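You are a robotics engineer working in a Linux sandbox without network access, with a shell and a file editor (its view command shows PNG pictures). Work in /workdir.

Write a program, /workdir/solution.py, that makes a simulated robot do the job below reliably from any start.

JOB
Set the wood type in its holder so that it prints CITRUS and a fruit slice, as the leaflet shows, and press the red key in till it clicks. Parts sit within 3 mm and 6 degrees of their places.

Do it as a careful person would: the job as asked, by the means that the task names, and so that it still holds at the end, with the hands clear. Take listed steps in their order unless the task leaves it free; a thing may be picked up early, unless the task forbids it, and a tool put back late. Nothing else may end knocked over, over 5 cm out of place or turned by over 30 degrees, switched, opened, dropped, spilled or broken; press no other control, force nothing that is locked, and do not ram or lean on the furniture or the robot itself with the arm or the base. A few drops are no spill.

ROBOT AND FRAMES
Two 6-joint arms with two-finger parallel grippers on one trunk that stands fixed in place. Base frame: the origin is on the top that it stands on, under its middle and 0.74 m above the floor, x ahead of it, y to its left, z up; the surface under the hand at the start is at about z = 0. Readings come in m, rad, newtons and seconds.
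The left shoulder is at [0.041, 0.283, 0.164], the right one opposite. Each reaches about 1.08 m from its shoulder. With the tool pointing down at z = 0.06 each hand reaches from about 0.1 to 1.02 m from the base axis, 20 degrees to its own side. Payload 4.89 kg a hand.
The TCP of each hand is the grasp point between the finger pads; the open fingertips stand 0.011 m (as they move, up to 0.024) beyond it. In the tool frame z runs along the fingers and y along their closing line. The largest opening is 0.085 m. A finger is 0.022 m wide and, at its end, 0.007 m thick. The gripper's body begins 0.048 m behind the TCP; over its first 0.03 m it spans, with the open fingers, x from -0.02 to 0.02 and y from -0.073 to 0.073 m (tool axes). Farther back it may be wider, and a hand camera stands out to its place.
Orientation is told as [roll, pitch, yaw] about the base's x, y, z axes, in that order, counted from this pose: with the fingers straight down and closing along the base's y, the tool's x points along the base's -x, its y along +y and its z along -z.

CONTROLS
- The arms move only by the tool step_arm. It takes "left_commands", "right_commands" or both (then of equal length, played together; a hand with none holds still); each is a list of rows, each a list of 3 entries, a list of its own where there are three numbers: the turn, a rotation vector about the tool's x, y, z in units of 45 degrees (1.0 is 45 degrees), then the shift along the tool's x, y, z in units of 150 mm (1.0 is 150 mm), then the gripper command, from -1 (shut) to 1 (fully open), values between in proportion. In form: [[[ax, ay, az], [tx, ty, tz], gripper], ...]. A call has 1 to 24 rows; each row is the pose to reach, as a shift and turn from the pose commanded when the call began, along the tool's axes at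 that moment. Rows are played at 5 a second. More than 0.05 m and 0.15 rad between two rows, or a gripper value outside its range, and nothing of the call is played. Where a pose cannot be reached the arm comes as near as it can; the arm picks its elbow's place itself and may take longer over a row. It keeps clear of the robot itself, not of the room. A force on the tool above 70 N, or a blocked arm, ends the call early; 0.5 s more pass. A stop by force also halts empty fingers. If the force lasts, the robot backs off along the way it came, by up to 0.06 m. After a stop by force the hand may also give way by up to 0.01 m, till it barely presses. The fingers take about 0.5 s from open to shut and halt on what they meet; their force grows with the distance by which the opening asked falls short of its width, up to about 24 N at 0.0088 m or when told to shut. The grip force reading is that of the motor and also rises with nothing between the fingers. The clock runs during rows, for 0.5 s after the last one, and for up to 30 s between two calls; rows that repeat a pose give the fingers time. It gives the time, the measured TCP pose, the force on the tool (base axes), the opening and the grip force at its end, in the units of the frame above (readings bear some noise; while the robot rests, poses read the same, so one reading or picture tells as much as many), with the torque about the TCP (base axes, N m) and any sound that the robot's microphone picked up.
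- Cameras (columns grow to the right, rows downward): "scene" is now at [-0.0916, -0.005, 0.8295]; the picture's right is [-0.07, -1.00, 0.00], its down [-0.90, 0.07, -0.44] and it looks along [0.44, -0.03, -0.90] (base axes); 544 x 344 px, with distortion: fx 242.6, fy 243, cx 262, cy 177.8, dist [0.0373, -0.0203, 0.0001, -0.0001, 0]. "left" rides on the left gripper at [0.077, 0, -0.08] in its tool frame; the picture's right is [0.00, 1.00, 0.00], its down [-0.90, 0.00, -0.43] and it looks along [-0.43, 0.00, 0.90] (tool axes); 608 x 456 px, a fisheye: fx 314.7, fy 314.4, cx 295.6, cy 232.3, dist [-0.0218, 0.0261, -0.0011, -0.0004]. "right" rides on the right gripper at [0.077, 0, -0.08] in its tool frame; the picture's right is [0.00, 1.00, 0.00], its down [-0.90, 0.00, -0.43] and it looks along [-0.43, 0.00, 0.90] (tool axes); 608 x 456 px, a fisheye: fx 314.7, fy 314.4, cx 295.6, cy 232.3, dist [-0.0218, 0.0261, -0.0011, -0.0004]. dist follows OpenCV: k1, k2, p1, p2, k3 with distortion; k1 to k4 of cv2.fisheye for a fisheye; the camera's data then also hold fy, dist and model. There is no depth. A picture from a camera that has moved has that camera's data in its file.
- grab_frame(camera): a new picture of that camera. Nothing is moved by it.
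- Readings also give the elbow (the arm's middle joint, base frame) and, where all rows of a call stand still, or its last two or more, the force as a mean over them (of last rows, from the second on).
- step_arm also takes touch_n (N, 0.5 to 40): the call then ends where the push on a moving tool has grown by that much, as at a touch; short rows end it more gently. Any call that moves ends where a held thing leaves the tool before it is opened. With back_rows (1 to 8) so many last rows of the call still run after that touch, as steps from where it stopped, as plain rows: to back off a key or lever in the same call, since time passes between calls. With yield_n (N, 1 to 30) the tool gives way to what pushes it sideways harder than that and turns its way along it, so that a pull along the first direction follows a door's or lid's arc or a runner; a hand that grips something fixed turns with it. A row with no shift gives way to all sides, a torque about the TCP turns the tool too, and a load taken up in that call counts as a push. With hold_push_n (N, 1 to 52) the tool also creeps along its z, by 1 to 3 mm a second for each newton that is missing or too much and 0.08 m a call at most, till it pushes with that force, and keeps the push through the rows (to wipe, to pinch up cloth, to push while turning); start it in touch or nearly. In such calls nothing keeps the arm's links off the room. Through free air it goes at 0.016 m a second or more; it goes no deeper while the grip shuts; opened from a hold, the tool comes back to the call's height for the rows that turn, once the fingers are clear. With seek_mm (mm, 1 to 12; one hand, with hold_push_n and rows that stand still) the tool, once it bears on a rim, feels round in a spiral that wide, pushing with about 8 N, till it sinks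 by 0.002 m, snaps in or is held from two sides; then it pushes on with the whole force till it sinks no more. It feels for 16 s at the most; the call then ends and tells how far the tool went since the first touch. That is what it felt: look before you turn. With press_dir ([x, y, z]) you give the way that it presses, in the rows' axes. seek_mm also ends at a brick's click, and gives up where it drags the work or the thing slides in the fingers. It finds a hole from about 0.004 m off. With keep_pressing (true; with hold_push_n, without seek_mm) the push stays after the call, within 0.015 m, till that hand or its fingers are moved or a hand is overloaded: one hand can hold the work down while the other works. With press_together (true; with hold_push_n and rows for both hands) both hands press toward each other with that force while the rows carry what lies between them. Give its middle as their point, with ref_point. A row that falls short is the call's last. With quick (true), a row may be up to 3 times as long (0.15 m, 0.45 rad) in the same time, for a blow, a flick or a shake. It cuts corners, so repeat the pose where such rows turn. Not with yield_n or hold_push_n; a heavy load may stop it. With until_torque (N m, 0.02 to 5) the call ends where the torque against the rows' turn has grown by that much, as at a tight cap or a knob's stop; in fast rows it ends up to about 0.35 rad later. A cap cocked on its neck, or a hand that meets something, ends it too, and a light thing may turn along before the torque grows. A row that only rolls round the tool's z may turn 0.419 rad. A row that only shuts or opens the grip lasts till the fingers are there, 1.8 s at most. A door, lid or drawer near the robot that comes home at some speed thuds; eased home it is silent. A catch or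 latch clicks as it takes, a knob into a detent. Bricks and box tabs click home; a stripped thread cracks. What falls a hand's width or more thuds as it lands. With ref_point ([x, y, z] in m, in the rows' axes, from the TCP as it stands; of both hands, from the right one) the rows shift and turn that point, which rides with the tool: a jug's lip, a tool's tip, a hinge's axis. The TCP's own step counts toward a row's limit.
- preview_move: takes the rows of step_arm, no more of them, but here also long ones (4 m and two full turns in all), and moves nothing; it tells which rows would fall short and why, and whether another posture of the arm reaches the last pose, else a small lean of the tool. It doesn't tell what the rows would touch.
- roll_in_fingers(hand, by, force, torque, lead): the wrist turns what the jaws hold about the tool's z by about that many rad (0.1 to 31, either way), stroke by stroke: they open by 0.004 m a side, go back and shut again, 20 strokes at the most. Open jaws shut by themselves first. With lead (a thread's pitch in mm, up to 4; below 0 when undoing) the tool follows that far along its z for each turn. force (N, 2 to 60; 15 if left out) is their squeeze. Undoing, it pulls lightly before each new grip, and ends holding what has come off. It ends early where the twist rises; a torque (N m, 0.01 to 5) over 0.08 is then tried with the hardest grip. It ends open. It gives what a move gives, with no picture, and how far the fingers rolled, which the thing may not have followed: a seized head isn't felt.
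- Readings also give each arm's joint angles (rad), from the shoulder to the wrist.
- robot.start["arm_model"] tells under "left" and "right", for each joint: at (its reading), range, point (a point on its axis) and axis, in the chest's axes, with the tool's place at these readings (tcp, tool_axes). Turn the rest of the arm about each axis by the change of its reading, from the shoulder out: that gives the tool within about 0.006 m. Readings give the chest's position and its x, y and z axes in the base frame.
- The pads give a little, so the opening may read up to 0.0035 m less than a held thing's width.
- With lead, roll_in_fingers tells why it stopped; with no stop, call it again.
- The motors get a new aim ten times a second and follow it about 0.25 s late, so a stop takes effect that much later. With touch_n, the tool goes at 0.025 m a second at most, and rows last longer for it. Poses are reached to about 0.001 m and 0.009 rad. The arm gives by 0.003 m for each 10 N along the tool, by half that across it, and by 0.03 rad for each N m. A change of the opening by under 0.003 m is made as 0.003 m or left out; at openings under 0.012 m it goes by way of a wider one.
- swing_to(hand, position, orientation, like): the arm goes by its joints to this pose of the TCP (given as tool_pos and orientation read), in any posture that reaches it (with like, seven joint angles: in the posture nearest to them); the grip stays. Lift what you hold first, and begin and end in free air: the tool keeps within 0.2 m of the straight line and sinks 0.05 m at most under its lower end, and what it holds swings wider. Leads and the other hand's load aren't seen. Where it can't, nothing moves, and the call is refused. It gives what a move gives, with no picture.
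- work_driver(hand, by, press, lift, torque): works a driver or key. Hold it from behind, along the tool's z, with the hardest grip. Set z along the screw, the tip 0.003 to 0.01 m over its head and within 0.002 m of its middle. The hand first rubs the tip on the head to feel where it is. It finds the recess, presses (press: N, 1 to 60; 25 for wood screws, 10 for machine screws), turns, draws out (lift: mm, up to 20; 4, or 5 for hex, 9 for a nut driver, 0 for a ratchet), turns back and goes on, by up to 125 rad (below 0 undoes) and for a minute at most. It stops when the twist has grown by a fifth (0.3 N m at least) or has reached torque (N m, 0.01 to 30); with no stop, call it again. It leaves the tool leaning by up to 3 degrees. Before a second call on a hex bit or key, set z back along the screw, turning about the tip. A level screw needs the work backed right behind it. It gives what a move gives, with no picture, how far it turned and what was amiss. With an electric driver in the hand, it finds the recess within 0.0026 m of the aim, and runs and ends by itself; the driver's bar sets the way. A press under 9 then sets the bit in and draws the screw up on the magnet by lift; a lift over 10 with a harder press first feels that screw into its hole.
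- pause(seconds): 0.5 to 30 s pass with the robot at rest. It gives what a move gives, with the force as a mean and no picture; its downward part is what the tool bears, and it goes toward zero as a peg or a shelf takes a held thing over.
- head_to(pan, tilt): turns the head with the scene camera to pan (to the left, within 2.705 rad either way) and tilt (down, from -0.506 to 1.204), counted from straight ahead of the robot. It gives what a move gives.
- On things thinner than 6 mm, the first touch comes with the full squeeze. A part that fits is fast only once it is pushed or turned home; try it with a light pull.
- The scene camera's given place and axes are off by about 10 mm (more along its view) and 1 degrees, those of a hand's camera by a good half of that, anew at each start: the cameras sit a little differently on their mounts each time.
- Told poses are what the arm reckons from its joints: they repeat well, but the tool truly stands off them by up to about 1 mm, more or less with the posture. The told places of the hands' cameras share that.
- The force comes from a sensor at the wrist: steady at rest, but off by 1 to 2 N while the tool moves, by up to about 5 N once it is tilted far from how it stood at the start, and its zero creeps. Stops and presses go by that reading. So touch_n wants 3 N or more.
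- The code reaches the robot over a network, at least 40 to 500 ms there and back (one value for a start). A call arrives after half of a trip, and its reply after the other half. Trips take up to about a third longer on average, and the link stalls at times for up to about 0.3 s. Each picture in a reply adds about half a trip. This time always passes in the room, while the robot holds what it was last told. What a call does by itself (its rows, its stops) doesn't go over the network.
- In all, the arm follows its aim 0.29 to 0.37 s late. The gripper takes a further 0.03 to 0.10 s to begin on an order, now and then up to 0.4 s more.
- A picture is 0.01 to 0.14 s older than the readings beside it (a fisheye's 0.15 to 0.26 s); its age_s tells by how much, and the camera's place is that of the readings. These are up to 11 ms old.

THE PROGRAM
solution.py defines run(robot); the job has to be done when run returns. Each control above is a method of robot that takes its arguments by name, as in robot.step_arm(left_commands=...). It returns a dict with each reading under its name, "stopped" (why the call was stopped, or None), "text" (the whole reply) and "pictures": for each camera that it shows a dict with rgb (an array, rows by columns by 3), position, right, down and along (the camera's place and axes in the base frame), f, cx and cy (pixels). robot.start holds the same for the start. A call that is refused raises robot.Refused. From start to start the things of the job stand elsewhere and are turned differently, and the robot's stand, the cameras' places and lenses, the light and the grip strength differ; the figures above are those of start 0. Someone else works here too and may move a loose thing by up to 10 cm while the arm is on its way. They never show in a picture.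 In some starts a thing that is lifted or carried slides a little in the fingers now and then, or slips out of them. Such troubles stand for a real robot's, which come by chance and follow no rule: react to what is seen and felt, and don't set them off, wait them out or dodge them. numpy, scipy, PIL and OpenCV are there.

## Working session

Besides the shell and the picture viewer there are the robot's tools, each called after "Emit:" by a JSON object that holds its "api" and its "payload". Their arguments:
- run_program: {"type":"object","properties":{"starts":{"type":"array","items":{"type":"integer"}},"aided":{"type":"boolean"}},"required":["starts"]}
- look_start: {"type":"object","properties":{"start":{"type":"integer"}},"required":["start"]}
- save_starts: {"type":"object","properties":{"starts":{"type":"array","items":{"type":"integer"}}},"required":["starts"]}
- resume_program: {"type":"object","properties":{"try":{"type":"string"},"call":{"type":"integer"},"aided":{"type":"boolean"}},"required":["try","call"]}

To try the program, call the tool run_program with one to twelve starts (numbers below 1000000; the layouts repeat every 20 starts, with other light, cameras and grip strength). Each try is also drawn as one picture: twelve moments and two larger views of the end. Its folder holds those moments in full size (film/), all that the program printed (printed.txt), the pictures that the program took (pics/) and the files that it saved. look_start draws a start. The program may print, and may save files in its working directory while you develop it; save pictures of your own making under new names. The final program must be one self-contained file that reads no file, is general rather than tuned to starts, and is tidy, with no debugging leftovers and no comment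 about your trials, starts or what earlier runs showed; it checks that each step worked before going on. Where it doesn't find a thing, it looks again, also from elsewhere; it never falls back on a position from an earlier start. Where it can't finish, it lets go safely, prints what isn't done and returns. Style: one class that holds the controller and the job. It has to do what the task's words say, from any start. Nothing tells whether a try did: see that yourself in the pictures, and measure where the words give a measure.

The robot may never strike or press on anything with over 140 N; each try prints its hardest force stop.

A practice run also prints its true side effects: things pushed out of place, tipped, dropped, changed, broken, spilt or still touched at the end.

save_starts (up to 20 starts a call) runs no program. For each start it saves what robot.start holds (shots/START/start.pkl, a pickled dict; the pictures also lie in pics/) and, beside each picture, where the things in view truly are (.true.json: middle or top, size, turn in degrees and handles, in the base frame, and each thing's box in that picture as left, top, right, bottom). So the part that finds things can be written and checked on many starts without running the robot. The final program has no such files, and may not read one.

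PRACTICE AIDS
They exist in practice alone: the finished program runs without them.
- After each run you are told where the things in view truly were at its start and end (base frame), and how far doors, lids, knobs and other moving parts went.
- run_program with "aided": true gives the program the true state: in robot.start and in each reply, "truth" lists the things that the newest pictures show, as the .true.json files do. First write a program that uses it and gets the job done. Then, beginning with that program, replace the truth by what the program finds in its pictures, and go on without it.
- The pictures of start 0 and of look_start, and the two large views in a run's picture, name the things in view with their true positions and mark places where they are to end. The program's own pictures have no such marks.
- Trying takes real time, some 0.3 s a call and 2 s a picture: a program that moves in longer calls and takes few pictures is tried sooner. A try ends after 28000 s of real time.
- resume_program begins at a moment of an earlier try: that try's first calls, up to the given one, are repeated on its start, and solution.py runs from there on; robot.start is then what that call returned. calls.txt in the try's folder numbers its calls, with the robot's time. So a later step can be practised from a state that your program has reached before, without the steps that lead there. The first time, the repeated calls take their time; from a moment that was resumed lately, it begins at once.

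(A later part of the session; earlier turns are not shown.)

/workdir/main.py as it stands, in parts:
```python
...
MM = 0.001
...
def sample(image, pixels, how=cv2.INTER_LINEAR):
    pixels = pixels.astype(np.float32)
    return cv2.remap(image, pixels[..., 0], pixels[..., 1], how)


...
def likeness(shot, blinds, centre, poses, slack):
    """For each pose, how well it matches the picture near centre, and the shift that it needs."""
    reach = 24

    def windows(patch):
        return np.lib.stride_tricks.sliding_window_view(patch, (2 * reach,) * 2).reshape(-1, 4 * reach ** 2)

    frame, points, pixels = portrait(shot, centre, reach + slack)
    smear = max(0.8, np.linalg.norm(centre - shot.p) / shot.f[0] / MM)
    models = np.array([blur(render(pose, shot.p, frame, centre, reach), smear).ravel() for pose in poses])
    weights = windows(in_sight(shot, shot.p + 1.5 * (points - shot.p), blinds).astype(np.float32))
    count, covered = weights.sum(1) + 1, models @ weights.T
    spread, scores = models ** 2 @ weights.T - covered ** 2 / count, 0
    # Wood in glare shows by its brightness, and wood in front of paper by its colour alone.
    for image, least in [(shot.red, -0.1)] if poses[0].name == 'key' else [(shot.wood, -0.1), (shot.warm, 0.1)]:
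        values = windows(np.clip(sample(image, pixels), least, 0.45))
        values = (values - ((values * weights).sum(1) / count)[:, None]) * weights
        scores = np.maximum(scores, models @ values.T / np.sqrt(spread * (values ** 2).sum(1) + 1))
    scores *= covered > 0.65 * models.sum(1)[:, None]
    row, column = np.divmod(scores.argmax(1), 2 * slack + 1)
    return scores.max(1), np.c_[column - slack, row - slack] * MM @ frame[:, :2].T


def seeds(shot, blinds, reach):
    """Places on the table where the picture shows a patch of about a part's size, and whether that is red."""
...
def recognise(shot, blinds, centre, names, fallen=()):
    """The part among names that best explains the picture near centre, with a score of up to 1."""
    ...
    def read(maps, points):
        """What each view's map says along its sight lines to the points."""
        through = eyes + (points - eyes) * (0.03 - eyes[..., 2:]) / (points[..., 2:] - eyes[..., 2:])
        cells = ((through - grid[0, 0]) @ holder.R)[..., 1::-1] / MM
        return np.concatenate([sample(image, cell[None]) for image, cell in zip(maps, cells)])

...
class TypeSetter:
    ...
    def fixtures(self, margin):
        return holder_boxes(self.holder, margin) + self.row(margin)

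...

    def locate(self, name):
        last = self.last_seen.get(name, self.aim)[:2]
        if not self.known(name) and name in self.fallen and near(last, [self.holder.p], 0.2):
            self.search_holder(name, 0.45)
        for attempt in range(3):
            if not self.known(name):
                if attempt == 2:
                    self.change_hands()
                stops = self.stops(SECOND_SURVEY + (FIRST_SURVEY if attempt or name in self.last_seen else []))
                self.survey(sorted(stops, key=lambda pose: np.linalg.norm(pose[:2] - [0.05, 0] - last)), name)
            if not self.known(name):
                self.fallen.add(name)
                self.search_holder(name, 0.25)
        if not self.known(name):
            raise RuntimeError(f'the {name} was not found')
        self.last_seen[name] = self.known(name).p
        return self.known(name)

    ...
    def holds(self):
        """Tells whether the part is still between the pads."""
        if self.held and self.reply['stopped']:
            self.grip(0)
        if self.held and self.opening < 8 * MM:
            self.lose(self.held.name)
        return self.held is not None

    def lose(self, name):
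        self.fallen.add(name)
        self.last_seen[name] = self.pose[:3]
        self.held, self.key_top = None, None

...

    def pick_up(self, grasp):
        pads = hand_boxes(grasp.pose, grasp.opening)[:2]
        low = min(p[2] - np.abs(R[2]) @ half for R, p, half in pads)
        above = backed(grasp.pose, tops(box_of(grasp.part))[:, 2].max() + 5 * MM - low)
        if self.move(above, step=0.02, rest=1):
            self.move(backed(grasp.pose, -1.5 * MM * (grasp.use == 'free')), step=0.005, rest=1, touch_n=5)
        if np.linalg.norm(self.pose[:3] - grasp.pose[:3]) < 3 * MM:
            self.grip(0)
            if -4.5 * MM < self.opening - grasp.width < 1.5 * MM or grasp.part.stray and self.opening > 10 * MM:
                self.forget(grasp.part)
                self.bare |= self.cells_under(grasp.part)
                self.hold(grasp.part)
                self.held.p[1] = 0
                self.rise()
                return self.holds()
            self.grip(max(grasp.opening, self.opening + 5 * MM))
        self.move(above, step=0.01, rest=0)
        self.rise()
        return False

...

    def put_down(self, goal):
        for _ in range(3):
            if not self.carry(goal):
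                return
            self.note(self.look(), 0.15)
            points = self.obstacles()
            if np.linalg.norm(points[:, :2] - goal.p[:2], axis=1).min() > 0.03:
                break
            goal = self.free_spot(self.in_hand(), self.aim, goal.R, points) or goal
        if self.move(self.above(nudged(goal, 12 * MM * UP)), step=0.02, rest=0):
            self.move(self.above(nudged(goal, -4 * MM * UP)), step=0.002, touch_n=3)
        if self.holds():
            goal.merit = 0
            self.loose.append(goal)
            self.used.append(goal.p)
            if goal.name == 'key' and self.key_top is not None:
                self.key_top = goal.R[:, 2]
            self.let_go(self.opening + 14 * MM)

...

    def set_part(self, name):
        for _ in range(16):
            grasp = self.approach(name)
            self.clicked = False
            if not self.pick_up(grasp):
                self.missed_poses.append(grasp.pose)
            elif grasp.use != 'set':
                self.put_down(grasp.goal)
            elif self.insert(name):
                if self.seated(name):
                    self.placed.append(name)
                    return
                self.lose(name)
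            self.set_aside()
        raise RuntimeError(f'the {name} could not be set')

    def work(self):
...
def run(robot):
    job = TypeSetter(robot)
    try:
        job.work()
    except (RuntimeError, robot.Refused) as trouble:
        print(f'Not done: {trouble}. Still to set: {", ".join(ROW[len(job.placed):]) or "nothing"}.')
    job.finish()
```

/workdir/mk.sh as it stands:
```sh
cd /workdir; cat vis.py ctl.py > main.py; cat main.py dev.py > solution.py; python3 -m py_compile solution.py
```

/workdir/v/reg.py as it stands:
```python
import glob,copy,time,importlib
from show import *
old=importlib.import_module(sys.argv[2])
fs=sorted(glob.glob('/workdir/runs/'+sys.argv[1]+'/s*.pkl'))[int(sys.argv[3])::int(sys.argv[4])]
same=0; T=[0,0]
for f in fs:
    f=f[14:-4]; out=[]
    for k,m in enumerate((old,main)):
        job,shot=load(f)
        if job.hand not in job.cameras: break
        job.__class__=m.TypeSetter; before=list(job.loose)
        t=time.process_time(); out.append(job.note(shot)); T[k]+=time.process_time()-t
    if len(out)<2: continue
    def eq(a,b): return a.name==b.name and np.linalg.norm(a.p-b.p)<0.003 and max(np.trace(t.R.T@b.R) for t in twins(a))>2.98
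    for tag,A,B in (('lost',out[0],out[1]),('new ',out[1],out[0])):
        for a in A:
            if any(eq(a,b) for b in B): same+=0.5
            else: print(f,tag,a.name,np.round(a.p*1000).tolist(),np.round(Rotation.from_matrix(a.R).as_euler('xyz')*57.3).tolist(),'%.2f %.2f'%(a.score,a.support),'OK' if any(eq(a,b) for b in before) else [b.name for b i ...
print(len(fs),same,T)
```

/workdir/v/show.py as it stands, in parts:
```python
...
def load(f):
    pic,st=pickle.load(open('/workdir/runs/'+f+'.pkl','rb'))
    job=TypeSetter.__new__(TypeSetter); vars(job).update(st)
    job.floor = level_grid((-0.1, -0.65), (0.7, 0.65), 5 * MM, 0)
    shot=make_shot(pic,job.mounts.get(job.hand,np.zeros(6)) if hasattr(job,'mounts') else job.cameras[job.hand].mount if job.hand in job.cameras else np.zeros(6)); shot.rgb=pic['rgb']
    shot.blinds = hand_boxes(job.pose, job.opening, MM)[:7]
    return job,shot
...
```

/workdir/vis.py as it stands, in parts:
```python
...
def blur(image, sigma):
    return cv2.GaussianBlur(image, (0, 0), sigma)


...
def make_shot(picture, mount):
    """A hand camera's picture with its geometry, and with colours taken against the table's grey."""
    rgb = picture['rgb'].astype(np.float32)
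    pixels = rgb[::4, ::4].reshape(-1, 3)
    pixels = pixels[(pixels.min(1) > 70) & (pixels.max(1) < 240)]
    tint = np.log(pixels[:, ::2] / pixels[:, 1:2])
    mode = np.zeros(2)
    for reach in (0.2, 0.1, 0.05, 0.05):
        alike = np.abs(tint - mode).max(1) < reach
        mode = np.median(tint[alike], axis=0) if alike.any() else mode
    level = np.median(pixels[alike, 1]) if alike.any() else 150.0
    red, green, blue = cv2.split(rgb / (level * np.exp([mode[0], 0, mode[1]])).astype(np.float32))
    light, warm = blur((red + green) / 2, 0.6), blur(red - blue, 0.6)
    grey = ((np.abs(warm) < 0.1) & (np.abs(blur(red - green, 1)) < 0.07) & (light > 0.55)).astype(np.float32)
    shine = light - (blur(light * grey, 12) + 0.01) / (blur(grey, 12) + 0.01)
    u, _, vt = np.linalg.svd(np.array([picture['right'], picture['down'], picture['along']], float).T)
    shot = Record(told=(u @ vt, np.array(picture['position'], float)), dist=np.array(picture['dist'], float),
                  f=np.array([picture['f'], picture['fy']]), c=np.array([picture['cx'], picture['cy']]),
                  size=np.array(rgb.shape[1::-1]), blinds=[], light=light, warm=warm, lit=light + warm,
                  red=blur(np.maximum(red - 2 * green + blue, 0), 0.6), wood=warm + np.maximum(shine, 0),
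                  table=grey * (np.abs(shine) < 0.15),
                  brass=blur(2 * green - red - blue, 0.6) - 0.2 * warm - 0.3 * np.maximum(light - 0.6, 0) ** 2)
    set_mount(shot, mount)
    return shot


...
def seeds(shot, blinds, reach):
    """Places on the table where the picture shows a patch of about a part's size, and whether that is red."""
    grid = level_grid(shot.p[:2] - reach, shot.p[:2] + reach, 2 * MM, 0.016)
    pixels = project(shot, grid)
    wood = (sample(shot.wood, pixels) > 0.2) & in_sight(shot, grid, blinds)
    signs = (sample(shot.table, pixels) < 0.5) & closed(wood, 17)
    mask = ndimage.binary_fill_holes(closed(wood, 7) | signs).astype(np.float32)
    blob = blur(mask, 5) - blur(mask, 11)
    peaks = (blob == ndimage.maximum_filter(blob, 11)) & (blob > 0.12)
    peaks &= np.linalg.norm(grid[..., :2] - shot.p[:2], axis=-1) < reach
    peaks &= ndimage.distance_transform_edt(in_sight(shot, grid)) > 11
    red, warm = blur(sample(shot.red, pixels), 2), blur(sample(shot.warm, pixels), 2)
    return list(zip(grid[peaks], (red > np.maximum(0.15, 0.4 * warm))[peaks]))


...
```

View /workdir/v/fd.png

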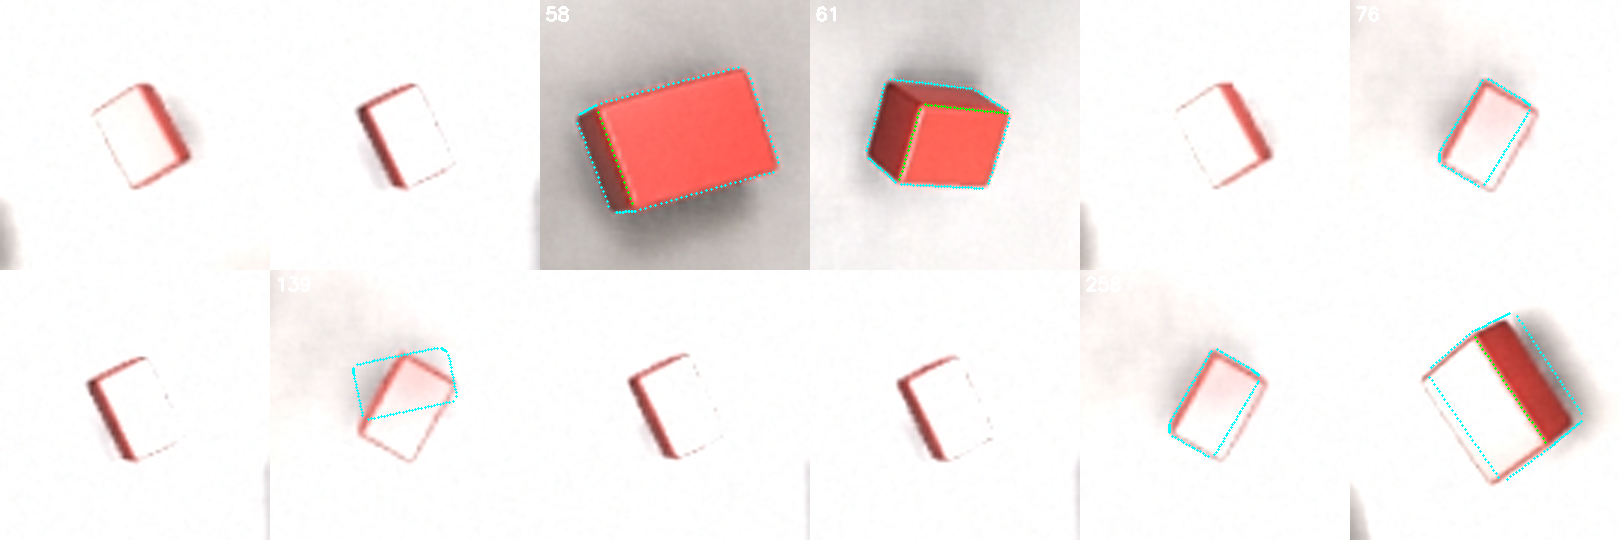

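```bash
cd /workdir/v && cat > kk.py <<'E'
from show import *
import glob,re
src=open('/workdir/main.py').read()
import types
def variant(a,b):
    m=types.ModuleType('m'); assert a in src; exec(src.replace(a,b),m.__dict__); return m
m2=variant("values = windows(np.clip(sample(image, pixels), least, 0.45))","values = windows(np.clip(sample(image, pixels)*(1.7 if image is shot.red else 1), least, 0.45))")
for f,c in (('035_start68/s242',(.3405,-.02,.01)),('035_start68/s260',(.3405,-.02,.01)),('035_start68/s293',(.3203,.0407,.008))):
    job,shot=load(f)
    for m in (main,m2):
        p=m.recognise(shot,job.fixtures(1.5*MM),np.array(c),['key'],{'key'}); print(f,np.round(p.p*1000,1),round(float(p.score),2),round(float(p.support),2))
# all red seeds in surveys: key against other red things
rows=[]
for f in sorted(glob.glob('/workdir/runs/03[05]_*/s0[2-4]*.pkl')):
    job,shot=load(f[14:-4])
    if job.hand not in job.cameras: continue
    bl=job.fixtures(1.5*MM)
    for q,r in seeds(shot,bl,min(0.22,1.6*shot.p[2])):
        if r:
            a,b=[m.recognise(shot,bl,q,['key'],{'key'}) for m in (main,m2)]
            if a and b and b.score>0.85: rows.append((f[14:-4],np.round(a.p*1000).tolist(),round(float(a.score),2),round(float(b.score),2),round(float(b.support),2)))
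print(len(rows))
for r in rows:
    if r[2]<0.95 or r[3]<0.96 or r[4]<0.75: print(*r)
E
python3 -W ignore kk.py | head -70
```

```text
035_start68/s242 [340.4 -20.3  10. ] 0.95 0.63
035_start68/s242 [340.4 -20.3  10. ] 0.98 0.63
035_start68/s260 [337.9 -19.9  10. ] 0.95 0.62
035_start68/s260 [340.3 -19.9  10. ] 0.98 0.96
035_start68/s293 [320.1  40.3   8. ] 0.91 0.76
035_start68/s293 [320.1  40.3   8. ] 0.97 0.76
40
030_start50/s035 [192.0, -153.0, 8.0] 0.92 0.98 1.0
030_start50/s038 [192.0, -152.0, 8.0] 0.91 0.93 1.0
030_start52/s029 [375.0, 37.0, 8.0] 0.96 0.97 0.67
030_start52/s035 [375.0, 37.0, 8.0] 0.97 0.97 0.69
030_start57/s031 [358.0, 102.0, 8.0] 0.94 0.97 0.84
035_start81/s029 [365.0, 37.0, 8.0] 0.97 0.98 0.72
035_start81/s035 [365.0, 37.0, 8.0] 0.94 0.97 0.7
035_start82/s035 [129.0, -84.0, 8.0] 0.99 0.98 0.63
```

```bash
cd /workdir && python3 - <<'E'
v=open('vis.py').read()
def rep(s,a,b):
    assert s.count(a)==1,a
    return s.replace(a,b)
v=rep(v,"red=blur(np.maximum(red - 2 * green + blue, 0), 0.6)","red=1.7 * blur(np.maximum(red - 2 * green + blue, 0), 0.6)")
v=rep(v,"np.maximum(0.15, 0.4 * warm)","np.maximum(0.25, 0.68 * warm)")
open('vis.py','w').write(v)
r=open('v/reg.py').read()
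r=r.replace("job.__class__=m.TypeSetter;","shot.red=shot.red/1.7 if m is old else shot.red\n        job.__class__=m.TypeSetter;")
open('v/reg.py','w').write(r)
E
grep -n "\.red\b\|'red'" vis.py ctl.py | cut -c1-140; sh mk.sh; cd v; (OMP_NUM_THREADS=1 timeout 560 python3 -W ignore reg.py '035_*' keep_035_main 0 2 > r1.txt 2>&1 &  OMP_NUM_THREADS=1 timeout 560 python3 -W ignore reg.py '035_*' keep_035_main 1 2 > r2.txt 2>&1; wait); cat r1.txt r2.txt | cut -c1-150
```

```text
vis.py:238:            channel = 'red' if part.name == 'key' else 'lit' if part.R[2] @ face > 0.9 else 'warm'
vis.py:456:    for image, least in [(shot.red, -0.1)] if poses[0].name == 'key' else [(shot.wood, -0.1), (shot.warm, 0.1)]:
vis.py:476:    red, warm = blur(sample(shot.red, pixels), 2), blur(sample(shot.warm, pixels), 2)
035_start68/s260 new  key [340.0, -20.0, 10.0] [0.0, 0.0, 90.0] 0.98 0.96 []
035_start68/s293 new  key [320.0, 40.0, 8.0] [-90.0, 90.0, 0.0] 0.97 0.77 []
035_start81/s185 new  key [365.0, 37.0, 8.0] [-175.0, 90.0, 0.0] 0.97 0.80 []
035_start83/s038 lost key [348.0, -113.0, 10.0] [0.0, 0.0, 10.0] 0.98 0.72 ['key']
035_start83/s038 new  key [348.0, -113.0, 8.0] [-10.0, 90.0, 0.0] 0.97 0.80 OK
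254 309.0 [115.32586923800011, 115.46757574400021]
254 305.0 [114.90899232899972, 114.500043971]
```

```bash
cd /workdir && python3 - <<'E'
c=open('ctl.py').read()
def rep(s,a,b):
    assert s.count(a)==1,a
    return s.replace(a,b)
c=rep(c,'''        if self.held and self.opening < 8 * MM:
''','''        if self.held and self.opening < 8 * MM:
            print(f'The {self.held.name} slipped out of the fingers.')
''')
c=rep(c,'''        job.work()
''','''        job.work()
        print('Done: all blocks are seen in place, and the key has clicked.')
''')
c=rep(c,'''    def lose(self, name):
''','''    def lose(self, name):
        """From now on, the part may lie anyhow and anywhere."""
''')
c=rep(c,'''    def locate(self, name):
''','''    def locate(self, name):
        """A part as it was last seen. If it wasn't, looks for it from more and more places, at last with the other hand."""
''')
c=c.replace('''"""A part as it was last seen. If it wasn't, looks for it from more and more places, at last with the other hand."""''','''"""A part as it was last seen. Looks for it from more and more places if need be, and with both hands."""''')
c=rep(c,'''    def pick_up(self, grasp):
''','''    def pick_up(self, grasp):
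        """Takes and lifts a part. Tells whether the fingers hold something of its width."""
''')
c=rep(c,'''    def put_down(self, goal):
''','''    def put_down(self, goal):
        """Lays the held part on the table at goal, or nearby if that place has been taken."""
''')
c=rep(c,'''    def set_part(self, name):
''','''    def set_part(self, name):
        """Takes a part again and again, tipping or moving it as needed, until it sits in the holder."""
''')
open('ctl.py','w').write(c)
E
sh mk.sh && cp main.py solution.py && cp main.py keep_036_main.py && python3 -c "import solution" && awk 'length>120' solution.py
```

```text
(no output)
```

Emit:
{"api": "run_program", "payload": {"starts": [86,87,88,89,90,91,92,93,94,95,96,97]}}

```text
start 86: the program ran to its end; ended at 429 s after 230 calls; force stops 0; side effects: none; picture: runs/036_start86/film.png
truly, at the start (base frame, m): letter c block middle [0.436, 0.25, 0.012], turned -172.0 degrees; letter i block middle [0.163, 0.042, 0.012], turned 152.0 degrees; letter t block middle [0.291, -0.162, 0.012], turned 156.0 degrees; letter r block middle [0.341, 0.201, 0.012], turned -70.0 degrees; letter u block middle [0.387, -0.278, 0.012], turned -151.0 degrees; letter s block middle [0.349, -0.178, 0.012], turned 125.0 degrees; fruit slice block middle [0.408, -0.095, 0.012], turned 17.0 degrees; locking key middle [0.376, 0.037, 0.008], turned 145.0 degrees; leaflet middle [0.574, 0.008, 0.133], turned -79.0 degrees; blue whole pan middle [0.403, -0.437, 0.006], turned -79.0 degrees; black whole pan middle [0.407, -0.49, 0.006], turned -88.0 degrees; yellow whole pan middle [0.331, -0.361, 0.006], turned -94.0 degrees; orange whole pan middle [0.335, -0.415, 0.006], turned -94.0 degrees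; brown whole pan middle [0.339, -0.468, 0.006], turned -80.0 degrees; green whole pan middle [0.343, -0.522, 0.006], turned -87.0 degrees; pink whole pan middle [0.265, -0.366, 0.006], turned -83.0 degrees
truly, at the end (base frame, m): letter c block middle [0.288, -0.073, 0.033], turned -86.0 degrees; letter i block middle [0.288, -0.056, 0.033], turned -86.0 degrees; letter t block middle [0.286, -0.039, 0.033], turned -86.0 degrees; letter r block middle [0.284, -0.018, 0.033], turned -86.0 degrees; letter u block middle [0.283, 0.004, 0.033], turned -86.0 degrees; letter s block middle [0.282, 0.025, 0.033], turned -86.0 degrees; fruit slice block middle [0.28, 0.05, 0.033], turned -176.0 degrees; locking key middle [0.278, 0.075, 0.031], turned 94.0 degrees; leaflet middle [0.574, 0.008, 0.133], turned -79.0 degrees; letter o block middle [0.315, 0.243, 0.012], turned -91.0 degrees; letter e block middle [0.272, -0.252, 0.012], turned -93.0 degrees; yellow whole pan middle [0.331, -0.361, 0.006], turned -94.0 degrees; pink whole pan middle [0.265, -0.366, 0.006], turned -83.0 degrees
truly, parts that move: white card box left front ear turns from 90 (shut) to 0 (open) degrees: -0 at the start, -0 to -0 on the way, -0 at the end; white card box inner wall turns from 90 (shut) to 0 (open) degrees: -0 at the start, -0 to -0 on the way, -0 at the end; white card box wall top turns from 90 (shut) to 0 (open) degrees: -0 at the start, -0 to -0 on the way, -0 at the end; white card box front wall turns from 90 (shut) to 0 (open) degrees: -0 at the start, -0 to -0 on the way, -0 at the end
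Done: all blocks are seen in place, and the key has clicked.

start 87: the program ran to its end; ended at 452 s after 256 calls; force stops 0; side effects: none; picture: runs/036_start87/film.png
truly, at the start (base frame, m): letter c block middle [0.162, 0.049, 0.012], turned 144.0 degrees; letter i block middle [0.316, -0.194, 0.012], turned -24.0 degrees; letter t block middle [0.408, 0.065, 0.012], turned -178.0 degrees; letter r block middle [0.387, -0.075, 0.012], turned 94.0 degrees; letter u block middle [0.14, -0.01, 0.012], turned 180.0 degrees; letter s block middle [0.235, 0.253, 0.012], turned 72.0 degrees; fruit slice block middle [0.262, 0.205, 0.012], turned 83.0 degrees; locking key middle [0.407, -0.258, 0.008], turned 120.0 degrees; leaflet middle [0.586, -0.135, 0.133], turned -89.0 degrees; letter o block middle [0.378, 0.234, 0.012], turned -100.0 degrees
truly, at the end (base frame, m): letter c block middle [0.3, -0.073, 0.033], turned -95.0 degrees; letter i block middle [0.302, -0.056, 0.033], turned -95.0 degrees; letter t block middle [0.304, -0.04, 0.033], turned -95.0 degrees; letter r block middle [0.305, -0.019, 0.033], turned -95.0 degrees; letter u block middle [0.308, 0.003, 0.033], turned -95.0 degrees; letter s block middle [0.309, 0.024, 0.033], turned 85.0 degrees; fruit slice block middle [0.311, 0.049, 0.033], turned -95.0 degrees; locking key middle [0.314, 0.074, 0.031], turned 85.0 degrees; letter o block middle [0.378, 0.234, 0.012], turned -100.0 degrees; letter e block middle [0.255, -0.247, 0.012], turned -102.0 degrees; leaflet middle [0.586, -0.135, 0.133], turned -89.0 degrees; yellow whole pan middle [0.296, -0.364, 0.006], turned -103.0 degrees; pink whole pan middle [0.23, -0.359, 0.006], turned -92.0 degrees
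The U slipped out of the fingers.
The key slipped out of the fingers.
Done: all blocks are seen in place, and the key has clicked.

start 88: the program ran to its end; ended at 557 s after 288 calls; force stops 0; side effects: none; picture: runs/036_start88/film.png
truly, at the start (base frame, m): letter c block middle [0.279, 0.083, 0.012], turned 128.0 degrees; letter i block middle [0.402, -0.12, 0.012], turned -76.0 degrees; letter t block middle [0.048, -0.21, 0.012], turned -40.0 degrees; letter r block middle [0.127, -0.019, 0.012], turned -151.0 degrees; letter u block middle [0.399, -0.247, 0.012], turned -31.0 degrees; letter s block middle [0.365, 0.141, 0.012], turned 37.0 degrees; fruit slice block middle [0.087, -0.137, 0.012], turned 28.0 degrees; locking key middle [0.103, -0.243, 0.008], turned 75.0 degrees; leaflet middle [0.56, -0.1, 0.133], turned -97.0 degrees; letter o block middle [0.311, 0.134, 0.012], turned -101.0 degrees; blue whole pan middle [0.274, -0.55, 0.006], turned -89.0 degrees; leaflet middle [0.472, -0.829, 0.133], turned -96.0 degrees; black whole pan middle [0.268, -0.604, 0.006], turned -98.0 degrees; orange whole pan middle [0.211, -0.516, 0.006], turned -104.0 degrees; yellow whole pan middle [0.217, -0.462, 0.006], turned -104.0 degrees; brown whole pan middle [0.205, -0.57, 0.006], turned -90.0 degrees
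truly, at the end (base frame, m): letter c block middle [0.227, -0.171, 0.033], turned -96.0 degrees; letter i block middle [0.229, -0.154, 0.033], turned -96.0 degrees; letter t block middle [0.231, -0.138, 0.033], turned -96.0 degrees; letter r block middle [0.233, -0.117, 0.033], turned -96.0 degrees; letter u block middle [0.236, -0.095, 0.033], turned -96.0 degrees; letter s block middle [0.238, -0.074, 0.033], turned 84.0 degrees; fruit slice block middle [0.241, -0.049, 0.033], turned 174.0 degrees; locking key middle [0.243, -0.024, 0.031], turned -96.0 degrees; letter o block middle [0.311, 0.134, 0.012], turned -101.0 degrees; letter e block middle [0.178, -0.344, 0.012], turned -103.0 degrees; leaflet middle [0.56, -0.1, 0.133], turned -97.0 degrees; yellow whole pan middle [0.217, -0.462, 0.006], turned -104.0 degrees; pink whole pan middle [0.151, -0.455, 0.006], turned -93.0 degrees
truly, parts that move: white card box left front ear turns from 90 (shut) to 0 (open) degrees: -0 at the start, -0 to -0 on the way, -0 at the end; white card box left side turns from 90 (shut) to 0 (open) degrees: 0 at the start, 0 to 0 on the way, 0 at the end; white card box front wall turns from 90 (shut) to 0 (open) degrees: -0 at the start, -0 to -0 on the way, -0 at the end; white card box wall top turns from 90 (shut) to 0 (open) degrees: -0 at the start, -0 to -0 on the way, -0 at the end; white card box inner wall turns from 90 (shut) to 0 (open) degrees: -0 at the start, -0 to -0 on the way, -0 at the end
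Done: all blocks are seen in place, and the key has clicked.

start 89: the program ran to its end; ended at 353 s after 214 calls; force stops 0; side effects: none; picture: runs/036_start89/film.png
truly, at the start (base frame, m): letter c block middle [0.269, 0.232, 0.012], turned 110.0 degrees; letter i block middle [0.122, 0.062, 0.012], turned 80.0 degrees; letter t block middle [0.374, 0.189, 0.012], turned 34.0 degrees; letter r block middle [0.04, 0.209, 0.012], turned 40.0 degrees; letter u block middle [0.255, -0.225, 0.012], turned 146.0 degrees; letter s block middle [0.364, 0.029, 0.012], turned -15.0 degrees; fruit slice block middle [0.293, -0.006, 0.012], turned -150.0 degrees; locking key middle [0.177, -0.1, 0.008], turned 136.0 degrees; leaflet middle [0.515, 0.122, 0.133], turned -82.0 degrees; blue whole pan middle [0.352, -0.352, 0.006], turned -76.0 degrees; yellow whole pan middle [0.277, -0.28, 0.006], turned -91.0 degrees; letter o block middle [0.234, 0.323, 0.012], turned -88.0 degrees; letter e block middle [0.213, -0.173, 0.012], turned -90.0 degrees; orange whole pan middle [0.284, -0.333, 0.006], turned -91.0 degrees; black whole pan middle [0.359, -0.406, 0.006], turned -85.0 degrees
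truly, at the end (base frame, m): letter c block middle [0.222, 0.006, 0.033], turned -83.0 degrees; letter i block middle [0.22, 0.023, 0.033], turned -83.0 degrees; letter t block middle [0.218, 0.039, 0.033], turned -83.0 degrees; letter r block middle [0.215, 0.06, 0.033], turned -83.0 degrees; letter u block middle [0.213, 0.083, 0.033], turned -83.0 degrees; letter s block middle [0.21, 0.104, 0.033], turned 97.0 degrees; fruit slice block middle [0.207, 0.128, 0.033], turned 97.0 degrees; locking key middle [0.204, 0.153, 0.031], turned 97.0 degrees; letter o block middle [0.234, 0.323, 0.012], turned -88.0 degrees; letter e block middle [0.213, -0.173, 0.012], turned -90.0 degrees; leaflet middle [0.515, 0.122, 0.133], turned -82.0 degrees; pocket paint tin middle [-0.043, 0.788, 0.009], turned -80.0 degrees; yellow whole pan middle [0.277, -0.28, 0.006], turned -91.0 degrees; pink whole pan middle [0.212, -0.287, 0.006], turned -80.0 degrees
truly, parts that move: white card box inner wall turns from 90 (shut) to 0 (open) degrees: -0 at the start, -0 to -0 on the way, -0 at the end
Done: all blocks are seen in place, and the key has clicked.

start 90: the program ran to its end; ended at 402 s after 217 calls; force stops 0; side effects: none; picture: runs/036_start90/film.png
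truly, at the start (base frame, m): letter c block middle [0.347, -0.073, 0.012], turned -32.0 degrees; letter i block middle [0.179, 0.144, 0.012], turned 73.0 degrees; letter t block middle [0.137, -0.022, 0.012], turned 109.0 degrees; letter r block middle [0.403, 0.024, 0.012], turned 18.0 degrees; letter u block middle [0.321, -0.209, 0.012], turned 66.0 degrees; letter s block middle [0.127, 0.05, 0.012], turned -152.0 degrees; fruit slice block middle [0.37, 0.206, 0.012], turned -108.0 degrees; locking key middle [0.192, -0.153, 0.008], turned -81.0 degrees; leaflet middle [0.572, 0.112, 0.133], turned -85.0 degrees; blue whole pan middle [0.354, -0.406, 0.006], turned -82.0 degrees; yellow whole pan middle [0.288, -0.326, 0.006], turned -98.0 degrees; black whole pan middle [0.355, -0.46, 0.006], turned -92.0 degrees; orange whole pan middle [0.288, -0.38, 0.006], turned -98.0 degrees; brown whole pan middle [0.289, -0.434, 0.006], turned -83.0 degrees; letter e block middle [0.236, -0.213, 0.012], turned -97.0 degrees; pink whole pan middle [0.222, -0.326, 0.006], turned -87.0 degrees
truly, at the end (base frame, m): letter c block middle [0.265, -0.035, 0.033], turned -90.0 degrees; letter i block middle [0.265, -0.018, 0.033], turned 90.0 degrees; letter t block middle [0.265, -0.002, 0.033], turned -90.0 degrees; letter r block middle [0.265, 0.019, 0.033], turned -90.0 degrees; letter u block middle [0.265, 0.042, 0.033], turned -90.0 degrees; letter s block middle [0.265, 0.063, 0.033], turned 90.0 degrees; fruit slice block middle [0.264, 0.087, 0.033], turned 90.0 degrees; locking key middle [0.264, 0.112, 0.031], turned 90.0 degrees; letter o block middle [0.313, 0.278, 0.012], turned -95.0 degrees; letter e block middle [0.236, -0.213, 0.012], turned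 -97.0 degrees; leaflet middle [0.572, 0.112, 0.133], turned -85.0 degrees; yellow whole pan middle [0.288, -0.326, 0.006], turned -98.0 degrees; pink whole pan middle [0.222, -0.326, 0.006], turned -87.0 degrees
truly, parts that move: white card box left front ear turns from 90 (shut) to 0 (open) degrees: -0 at the start, -0 to -0 on the way, -0 at the end; white card box inner wall turns from 90 (shut) to 0 (open) degrees: -0 at the start, -0 to -0 on the way, -0 at the end; white card box wall top turns from 90 (shut) to 0 (open) degrees: -0 at the start, -0 to -0 on the way, -0 at the end; white card box front wall turns from 90 (shut) to 0 (open) degrees: -0 at the start, -0 to -0 on the way, -0 at the end
Done: all blocks are seen in place, and the key has clicked.

start 91: the program ran to its end; ended at 467 s after 273 calls; force stops 0; side effects: none; picture: runs/036_start91/film.png
truly, at the start (base frame, m): letter c block middle [0.258, 0.22, 0.012], turned -109.0 degrees; letter i block middle [0.407, -0.277, 0.012], turned 126.0 degrees; letter t block middle [0.427, -0.192, 0.012], turned -140.0 degrees; letter r block middle [0.362, -0.031, 0.012], turned 136.0 degrees; letter u block middle [0.347, -0.12, 0.012], turned 161.0 degrees; letter s block middle [0.245, 0.113, 0.012], turned -130.0 degrees; fruit slice block middle [0.153, -0.109, 0.012], turned -38.0 degrees; locking key middle [0.328, -0.249, 0.008], turned 160.0 degrees; leaflet middle [0.562, -0.036, 0.133], turned -88.0 degrees; letter o block middle [0.289, 0.171, 0.012], turned -93.0 degrees; blue whole pan middle [0.345, -0.511, 0.006], turned -81.0 degrees; black whole pan middle [0.347, -0.565, 0.006], turned -90.0 degrees; yellow whole pan middle [0.277,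 -0.432, 0.006], turned -97.0 degrees; leaflet middle [0.579, -0.761, 0.133], turned -88.0 degrees; orange whole pan middle [0.278, -0.486, 0.006], turned -97.0 degrees; brown whole pan middle [0.28, -0.54, 0.006], turned -82.0 degrees
truly, at the end (base frame, m): letter c block middle [0.248, -0.142, 0.033], turned -88.0 degrees; letter i block middle [0.247, -0.125, 0.033], turned -88.0 degrees; letter t block middle [0.247, -0.109, 0.033], turned -88.0 degrees; letter r block middle [0.246, -0.088, 0.033], turned -88.0 degrees; letter u block middle [0.246, -0.065, 0.033], turned -88.0 degrees; letter s block middle [0.245, -0.044, 0.033], turned -88.0 degrees; fruit slice block middle [0.244, -0.02, 0.033], turned -179.0 degrees; locking key middle [0.244, 0.005, 0.031], turned -88.0 degrees; letter o block middle [0.289, 0.171, 0.012], turned -93.0 degrees; letter e block middle [0.223, -0.321, 0.012], turned -95.0 degrees; leaflet middle [0.562, -0.036, 0.133], turned -88.0 degrees; yellow whole pan middle [0.277, -0.432, 0.006], turned -97.0 degrees; pink whole pan middle [0.211, -0.434, 0.006], turned -86.0 degrees
truly, parts that move: white card box left front ear turns from 90 (shut) to 0 (open) degrees: -0 at the start, -0 to -0 on the way, -0 at the end; white card box front wall turns from 90 (shut) to 0 (open) degrees: -0 at the start, -0 to -0 on the way, -0 at the end; white card box wall top turns from 90 (shut) to 0 (open) degrees: -0 at the start, -0 to -0 on the way, -0 at the end; white card box inner wall turns from 90 (shut) to 0 (open) degrees: -0 at the start, -0 to -0 on the way, -0 at the end; white card box right front ear turns from 90 (shut) to 0 (open) degrees: -0 at the start, -0 to -0 on the way, -0 at the end
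Done: all blocks are seen in place, and the key has clicked.

start 92: the program ran to its end; ended at 455 s after 261 calls; force stops 0; side effects: none; picture: runs/036_start92/film.png
truly, at the start (base frame, m): letter c block middle [0.216, 0.286, 0.012], turned -12.0 degrees; letter i block middle [0.145, 0.032, 0.012], turned 23.0 degrees; letter t block middle [0.367, -0.256, 0.012], turned -156.0 degrees; letter r block middle [0.312, 0.171, 0.012], turned -101.0 degrees; letter u block middle [0.35, -0.177, 0.012], turned -53.0 degrees; letter s block middle [0.064, 0.116, 0.012], turned 49.0 degrees; fruit slice block middle [0.31, 0.238, 0.012], turned 148.0 degrees; locking key middle [0.375, 0.037, 0.008], turned 101.0 degrees; leaflet middle [0.534, 0.107, 0.133], turned -90.0 degrees
truly, at the end (base frame, m): letter c block middle [0.227, -0.015, 0.033], turned -91.0 degrees; letter i block middle [0.228, 0.002, 0.033], turned -91.0 degrees; letter t block middle [0.228, 0.019, 0.033], turned -91.0 degrees; letter r block middle [0.229, 0.04, 0.033], turned -91.0 degrees; letter u block middle [0.229, 0.062, 0.033], turned -91.0 degrees; letter s block middle [0.23, 0.083, 0.033], turned 88.0 degrees; fruit slice block middle [0.231, 0.108, 0.033], turned -2.0 degrees; locking key middle [0.231, 0.133, 0.031], turned 89.0 degrees; letter o block middle [0.285, 0.296, 0.012], turned -96.0 degrees; letter e block middle [0.193, -0.191, 0.012], turned -98.0 degrees; leaflet middle [0.534, 0.107, 0.133], turned -90.0 degrees; yellow whole pan middle [0.241, -0.306, 0.006], turned -100.0 degrees; pink whole pan middle [0.175, -0.304, 0.006], turned -89.0 degrees
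truly, parts that move: white card box left front ear turns from 90 (shut) to 0 (open) degrees: -0 at the start, -0 to -0 on the way, -0 at the end; white card box inner wall turns from 90 (shut) to 0 (open) degrees: -0 at the start, -0 to -0 on the way, -0 at the end; white card box wall top turns from 90 (shut) to 0 (open) degrees: -0 at the start, -0 to -0 on the way, -0 at the end; white card box front wall turns from 90 (shut) to 0 (open) degrees: -0 at the start, -0 to -0 on the way, -0 at the end
The S slipped out of the fingers.
Done: all blocks are seen in place, and the key has clicked.

start 93: the program ran to its end; ended at 456 s after 288 calls; force stops 0; side effects: none; picture: runs/036_start93/film.png
truly, at the start (base frame, m): letter c block middle [0.352, -0.154, 0.012], turned 87.0 degrees; letter i block middle [0.018, -0.087, 0.012], turned 71.0 degrees; letter t block middle [0.303, -0.058, 0.012], turned -180.0 degrees; letter r block middle [0.241, 0.074, 0.012], turned 34.0 degrees; letter u block middle [0.133, -0.033, 0.012], turned -166.0 degrees; letter s block middle [0.351, 0.056, 0.012], turned 140.0 degrees; fruit slice block middle [0.369, 0.167, 0.012], turned 152.0 degrees; locking key middle [0.253, -0.29, 0.008], turned 117.0 degrees; leaflet middle [0.543, -0.138, 0.133], turned -96.0 degrees; letter o block middle [0.292, 0.143, 0.012], turned -99.0 degrees; letter e block middle [0.178, -0.341, 0.012], turned -101.0 degrees; yellow whole pan middle [0.221, -0.457, 0.006], turned -102.0 degrees; blue whole pan middle [0.281, -0.542, 0.006], turned -87.0 degrees; orange whole pan middle [0.217, -0.511, 0.006], turned -102.0 degrees
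truly, at the end (base frame, m): letter c block middle [0.22, -0.166, 0.033], turned -94.0 degrees; letter i block middle [0.221, -0.149, 0.033], turned 86.0 degrees; letter t block middle [0.223, -0.132, 0.033], turned -94.0 degrees; letter r block middle [0.224, -0.111, 0.033], turned -94.0 degrees; letter u block middle [0.225, -0.089, 0.033], turned -94.0 degrees; letter s block middle [0.227, -0.068, 0.033], turned 86.0 degrees; fruit slice block middle [0.229, -0.043, 0.033], turned -4.0 degrees; locking key middle [0.23, -0.018, 0.031], turned -94.0 degrees; letter o block middle [0.292, 0.143, 0.012], turned -99.0 degrees; letter e block middle [0.178, -0.341, 0.012], turned -101.0 degrees; leaflet middle [0.543, -0.138, 0.133], turned -96.0 degrees; yellow whole pan middle [0.221, -0.457, 0.006], turned -102.0 degrees; pink whole pan middle [0.155, -0.452, 0.006], turned -91.0 degrees
truly, parts that move: white card box wall top turns from 90 (shut) to 0 (open) degrees: -0 at the start, -0 to -0 on the way, -0 at the end; white card box inner wall turns from 90 (shut) to 0 (open) degrees: -0 at the start, -0 to -0 on the way, -0 at the end
Done: all blocks are seen in place, and the key has clicked.

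start 94: the program ran to its end; ended at 466 s after 213 calls; force stops 0; side effects: none; picture: runs/036_start94/film.png
truly, at the start (base frame, m): letter c block middle [0.34, 0.255, 0.012], turned 130.0 degrees; letter i block middle [0.212, -0.071, 0.012], turned -5.0 degrees; letter t block middle [0.208, 0.006, 0.012], turned 34.0 degrees; letter r block middle [0.427, 0.012, 0.012], turned 138.0 degrees; letter u block middle [0.407, -0.057, 0.012], turned -21.0 degrees; letter s block middle [0.178, 0.078, 0.012], turned 10.0 degrees; fruit slice block middle [0.436, 0.233, 0.012], turned -97.0 degrees; locking key middle [0.339, 0.12, 0.008], turned -6.0 degrees; leaflet middle [0.587, -0.132, 0.133], turned -89.0 degrees; letter o block middle [0.363, 0.198, 0.012], turned -99.0 degrees
truly, at the end (base frame, m): letter c block middle [0.291, -0.111, 0.033], turned -94.0 degrees; letter i block middle [0.292, -0.094, 0.033], turned 86.0 degrees; letter t block middle [0.294, -0.077, 0.033], turned -94.0 degrees; letter r block middle [0.295, -0.056, 0.033], turned -94.0 degrees; letter u block middle [0.297, -0.034, 0.033], turned -94.0 degrees; letter s block middle [0.299, -0.013, 0.033], turned -94.0 degrees; fruit slice block middle [0.3, 0.012, 0.033], turned -94.0 degrees; locking key middle [0.302, 0.037, 0.031], turned 86.0 degrees; letter o block middle [0.363, 0.198, 0.012], turned -99.0 degrees; letter e block middle [0.249, -0.286, 0.012], turned -101.0 degrees; leaflet middle [0.587, -0.132, 0.133], turned -89.0 degrees; yellow whole pan middle [0.292, -0.402, 0.006], turned -102.0 degrees; pink whole pan middle [0.227, -0.397, 0.006], turned -91.0 degrees
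truly, parts that move: white card box left front ear turns from 90 (shut) to 0 (open) degrees: -0 at the start, -0 to -0 on the way, -0 at the end
Done: all blocks are seen in place, and the key has clicked.

start 95: the program ran to its end; ended at 481 s after 245 calls; force stops 0; side effects: none; picture: runs/036_start95/film.png
truly, at the start (base frame, m): letter c block middle [0.061, -0.086, 0.012], turned 4.0 degrees; letter i block middle [0.303, -0.33, 0.012], turned -56.0 degrees; letter t block middle [0.124, -0.163, 0.012], turned -99.0 degrees; letter r block middle [0.188, -0.041, 0.012], turned 23.0 degrees; letter u block middle [0.166, -0.368, 0.012], turned 118.0 degrees; letter s block middle [0.389, -0.021, 0.012], turned -70.0 degrees; fruit slice block middle [0.395, 0.274, 0.012], turned 10.0 degrees; locking key middle [0.348, -0.253, 0.008], turned 119.0 degrees; leaflet middle [0.536, -0.128, 0.133], turned -91.0 degrees; leaflet middle [0.519, -0.795, 0.133], turned -94.0 degrees; blue whole pan middle [0.308, -0.525, 0.006], turned -86.0 degrees; black whole pan middle [0.305, -0.579, 0.006], turned -95.0 degrees; letter o block middle [0.314, 0.159, 0.012], turned -99.0 degrees
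truly, at the end (base frame, m): letter c block middle [0.245, -0.149, 0.033], turned -94.0 degrees; letter i block middle [0.246, -0.133, 0.033], turned -94.0 degrees; letter t block middle [0.246, -0.116, 0.033], turned -94.0 degrees; letter r block middle [0.248, -0.095, 0.033], turned -94.0 degrees; letter u block middle [0.249, -0.073, 0.033], turned -94.0 degrees; letter s block middle [0.251, -0.052, 0.033], turned -94.0 degrees; fruit slice block middle [0.252, -0.027, 0.033], turned 176.0 degrees; locking key middle [0.254, -0.002, 0.031], turned 86.0 degrees; leaflet middle [0.536, -0.128, 0.133], turned -91.0 degrees; letter o block middle [0.314, 0.159, 0.012], turned -99.0 degrees; letter e block middle [0.204, -0.325, 0.012], turned -101.0 degrees; yellow whole pan middle [0.248, -0.441, 0.006], turned -102.0 degrees; pink whole pan middle [0.182, -0.437, 0.006], turned -91.0 degrees
Done: all blocks are seen in place, and the key has clicked.

start 96: the program ran to its end; ended at 486 s after 300 calls; force stops 0; side effects: none; picture: runs/036_start96/film.png
truly, at the start (base frame, m): letter c block middle [0.278, 0.123, 0.012], turned 69.0 degrees; letter i block middle [0.402, -0.29, 0.012], turned -18.0 degrees; letter t block middle [0.397, -0.088, 0.012], turned -14.0 degrees; letter r block middle [0.418, -0.022, 0.012], turned -152.0 degrees; letter u block middle [0.171, -0.068, 0.012], turned -20.0 degrees; letter s block middle [0.127, 0.139, 0.012], turned 95.0 degrees; fruit slice block middle [0.449, 0.14, 0.012], turned -146.0 degrees; locking key middle [0.405, -0.232, 0.008], turned -163.0 degrees; leaflet middle [0.593, -0.138, 0.133], turned -93.0 degrees; letter o block middle [0.349, 0.101, 0.012], turned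 -98.0 degrees
truly, at the end (base frame, m): letter c block middle [0.281, -0.209, 0.033], turned -93.0 degrees; letter i block middle [0.283, -0.192, 0.033], turned 87.0 degrees; letter t block middle [0.284, -0.175, 0.033], turned -93.0 degrees; letter r block middle [0.285, -0.154, 0.033], turned -93.0 degrees; letter u block middle [0.286, -0.132, 0.033], turned -93.0 degrees; letter s block middle [0.287, -0.111, 0.033], turned 87.0 degrees; fruit slice block middle [0.289, -0.086, 0.033], turned -3.0 degrees; locking key middle [0.29, -0.061, 0.031], turned -93.0 degrees; letter o block middle [0.349, 0.101, 0.012], turned -98.0 degrees; letter e block middle [0.242, -0.384, 0.012], turned -100.0 degrees; leaflet middle [0.593, -0.138, 0.133], turned -93.0 degrees; yellow whole pan middle [0.287, -0.5, 0.006], turned -101.0 degrees; pink whole pan middle [0.221, -0.496, 0.006], turned -90.0 degrees
truly, parts that move: white card box front wall turns from 90 (shut) to 0 (open) degrees: -0 at the start, -0 to -0 on the way, -0 at the end
Done: all blocks are seen in place, and the key has clicked.

start 97: the program ran to its end; ended at 579 s after 313 calls; force stops 0; side effects: none; picture: runs/036_start97/film.png
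truly, at the start (base frame, m): letter c block middle [0.427, -0.041, 0.012], turned 123.0 degrees; letter i block middle [0.344, -0.183, 0.012], turned -175.0 degrees; letter t block middle [0.402, -0.17, 0.012], turned 3.0 degrees; letter r block middle [0.422, 0.122, 0.012], turned -106.0 degrees; letter u block middle [0.179, -0.135, 0.012], turned -47.0 degrees; letter s block middle [0.263, 0.307, 0.012], turned -94.0 degrees; fruit slice block middle [0.196, 0.138, 0.012], turned 58.0 degrees; locking key middle [0.358, 0.103, 0.008], turned 25.0 degrees; leaflet middle [0.582, 0.026, 0.133], turned -90.0 degrees; blue whole pan middle [0.395, -0.427, 0.006], turned -79.0 degrees; yellow whole pan middle [0.324, -0.35, 0.006], turned -94.0 degrees; black whole pan middle [0.399, -0.481, 0.006], turned -88.0 degrees; orange whole pan middle [0.328, -0.404, 0.006], turned -94.0 degrees; letter o block middle [0.314, 0.253, 0.012], turned -91.0 degrees; brown whole pan middle [0.331, -0.458, 0.006], turned -80.0 degrees; letter e block middle [0.266, -0.241, 0.012], turned -93.0 degrees
truly, at the end (base frame, m): letter c block middle [0.284, -0.062, 0.033], turned -86.0 degrees; letter i block middle [0.283, -0.045, 0.033], turned 94.0 degrees; letter t block middle [0.282, -0.029, 0.033], turned -86.0 degrees; letter r block middle [0.281, -0.008, 0.033], turned -86.0 degrees; letter u block middle [0.279, 0.015, 0.033], turned -86.0 degrees; letter s block middle [0.278, 0.036, 0.033], turned -86.0 degrees; fruit slice block middle [0.276, 0.06, 0.033], turned -176.0 degrees; locking key middle [0.275, 0.085, 0.031], turned -86.0 degrees; letter o block middle [0.314, 0.253, 0.012], turned -91.0 degrees; leaflet middle [0.582, 0.026, 0.133], turned -90.0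 degrees; letter e block middle [0.266, -0.241, 0.012], turned -93.0 degrees; yellow whole pan middle [0.324, -0.35, 0.006], turned -94.0 degrees; pink whole pan middle [0.258, -0.355, 0.006], turned -84.0 degrees
truly, parts that move: white card box inner wall turns from 90 (shut) to 0 (open) degrees: -0 at the start, -0 to -0 on the way, -0 at the end
The S slipped out of the fingers.
Done: all blocks are seen in place, and the key has clicked.
```

```bash
cd /workdir && cmp solution.py keep_036_main.py && echo same && wc -l solution.py && python -m py_compile solution.py && echo compiles && grep -nE "open\(|truth|imwrite|\.save\(|pickle|np\.load|^class |^def |^import |^from " solution.py; ls runs | tail -14; ls runs/036_start87
```

```text
same
1346 solution.py
compiles
2:import itertools
3:from types import SimpleNamespace as Record
5:import cv2
6:import numpy as np
7:from scipy import ndimage, optimize
8:from scipy.spatial.transform import Rotation
26:def turn(vector):
30:def wrap(angle):
34:def unit(v):
38:def heading(v):
42:def blur(image, sigma):
46:def closed(mask, size):
53:def arc(x, y, rx, ry, start, end):
71:def draw_face(name):
83:def make_shape(name):
103:def on_sign(shape, points):
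108:def body(name, R, p):
112:def nudged(thing, shift, twist=0 * UP):
116:def twins(part):
125:def box_of(part, margin=0.0):
130:def holder_boxes(holder, margin=0.0):
134:def levelled(R):
141:def rest_height(name, R):
149:def make_shot(picture, mount):
175:def set_mount(shot, mount):
181:def project(shot, points):
189:def in_frame(shot, pixels, margin=4):
194:def sample(image, pixels, how=cv2.INTER_LINEAR):
199:def crosses_box(start, ends, R, p, half):
208:def in_sight(shot, points, blinds=()):
215:def level_grid(low, high, step, z):
223:def block_edges(part, shot):
250:def sign_edges(part, shot):
264:def part_edges(part, shot):
268:def behind_sign(shape, eye, points, across):
278:def holder_edges(holder, shot):
296:def match_edges(shot, thing, edges, reach, blinds):
325:def align(shots, place, spread, edges_of, reaches, blinds=()):
349:def fit_standing(shot, blinds, part):
358:def spot_holder(shot, blinds):
387:def plinth_corners(holder):
391:def calibrate(shots, holder, blinds):
414:def portrait(shot, centre, reach):
424:def render(part, eye, frame, centre, reach):
442:def likeness(shot, blinds, centre, poses, slack):
465:def seeds(shot, blinds, reach):
480:def resting_poses(name, centre, lying):
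494:def inkiness(shot, blinds, part):
505:def recognise(shot, blinds, centre, names, fallen=()):
525:def novelty(shot, empty, grid, blinds):
540:def ground(points, holder, row):
549:def fit_stray(views, name, holder, row, blinds):
603:def axes(pose):
607:def fingertip(opening):
612:def hand_boxes(pose, opening, margin=0.0):
623:def raised(pose, by):
627:def backed(pose, by):
634:def carried(pose, part, goal):
640:def grasp_pose(tips, yaw, pitch, width, roll=0.0):
647:def near(place, places, reach):
652:def tops(box):
661:def distance(points, box):
681:class TypeSetter:
1339:def run(robot):
035_start84
035_start85
036_start86
036_start87
036_start88
036_start89
036_start90
036_start91
036_start92
036_start93
036_start94
036_start95
036_start96
036_start97
calls.txt
film
film.png
pics
printed.txt
solution.py
```

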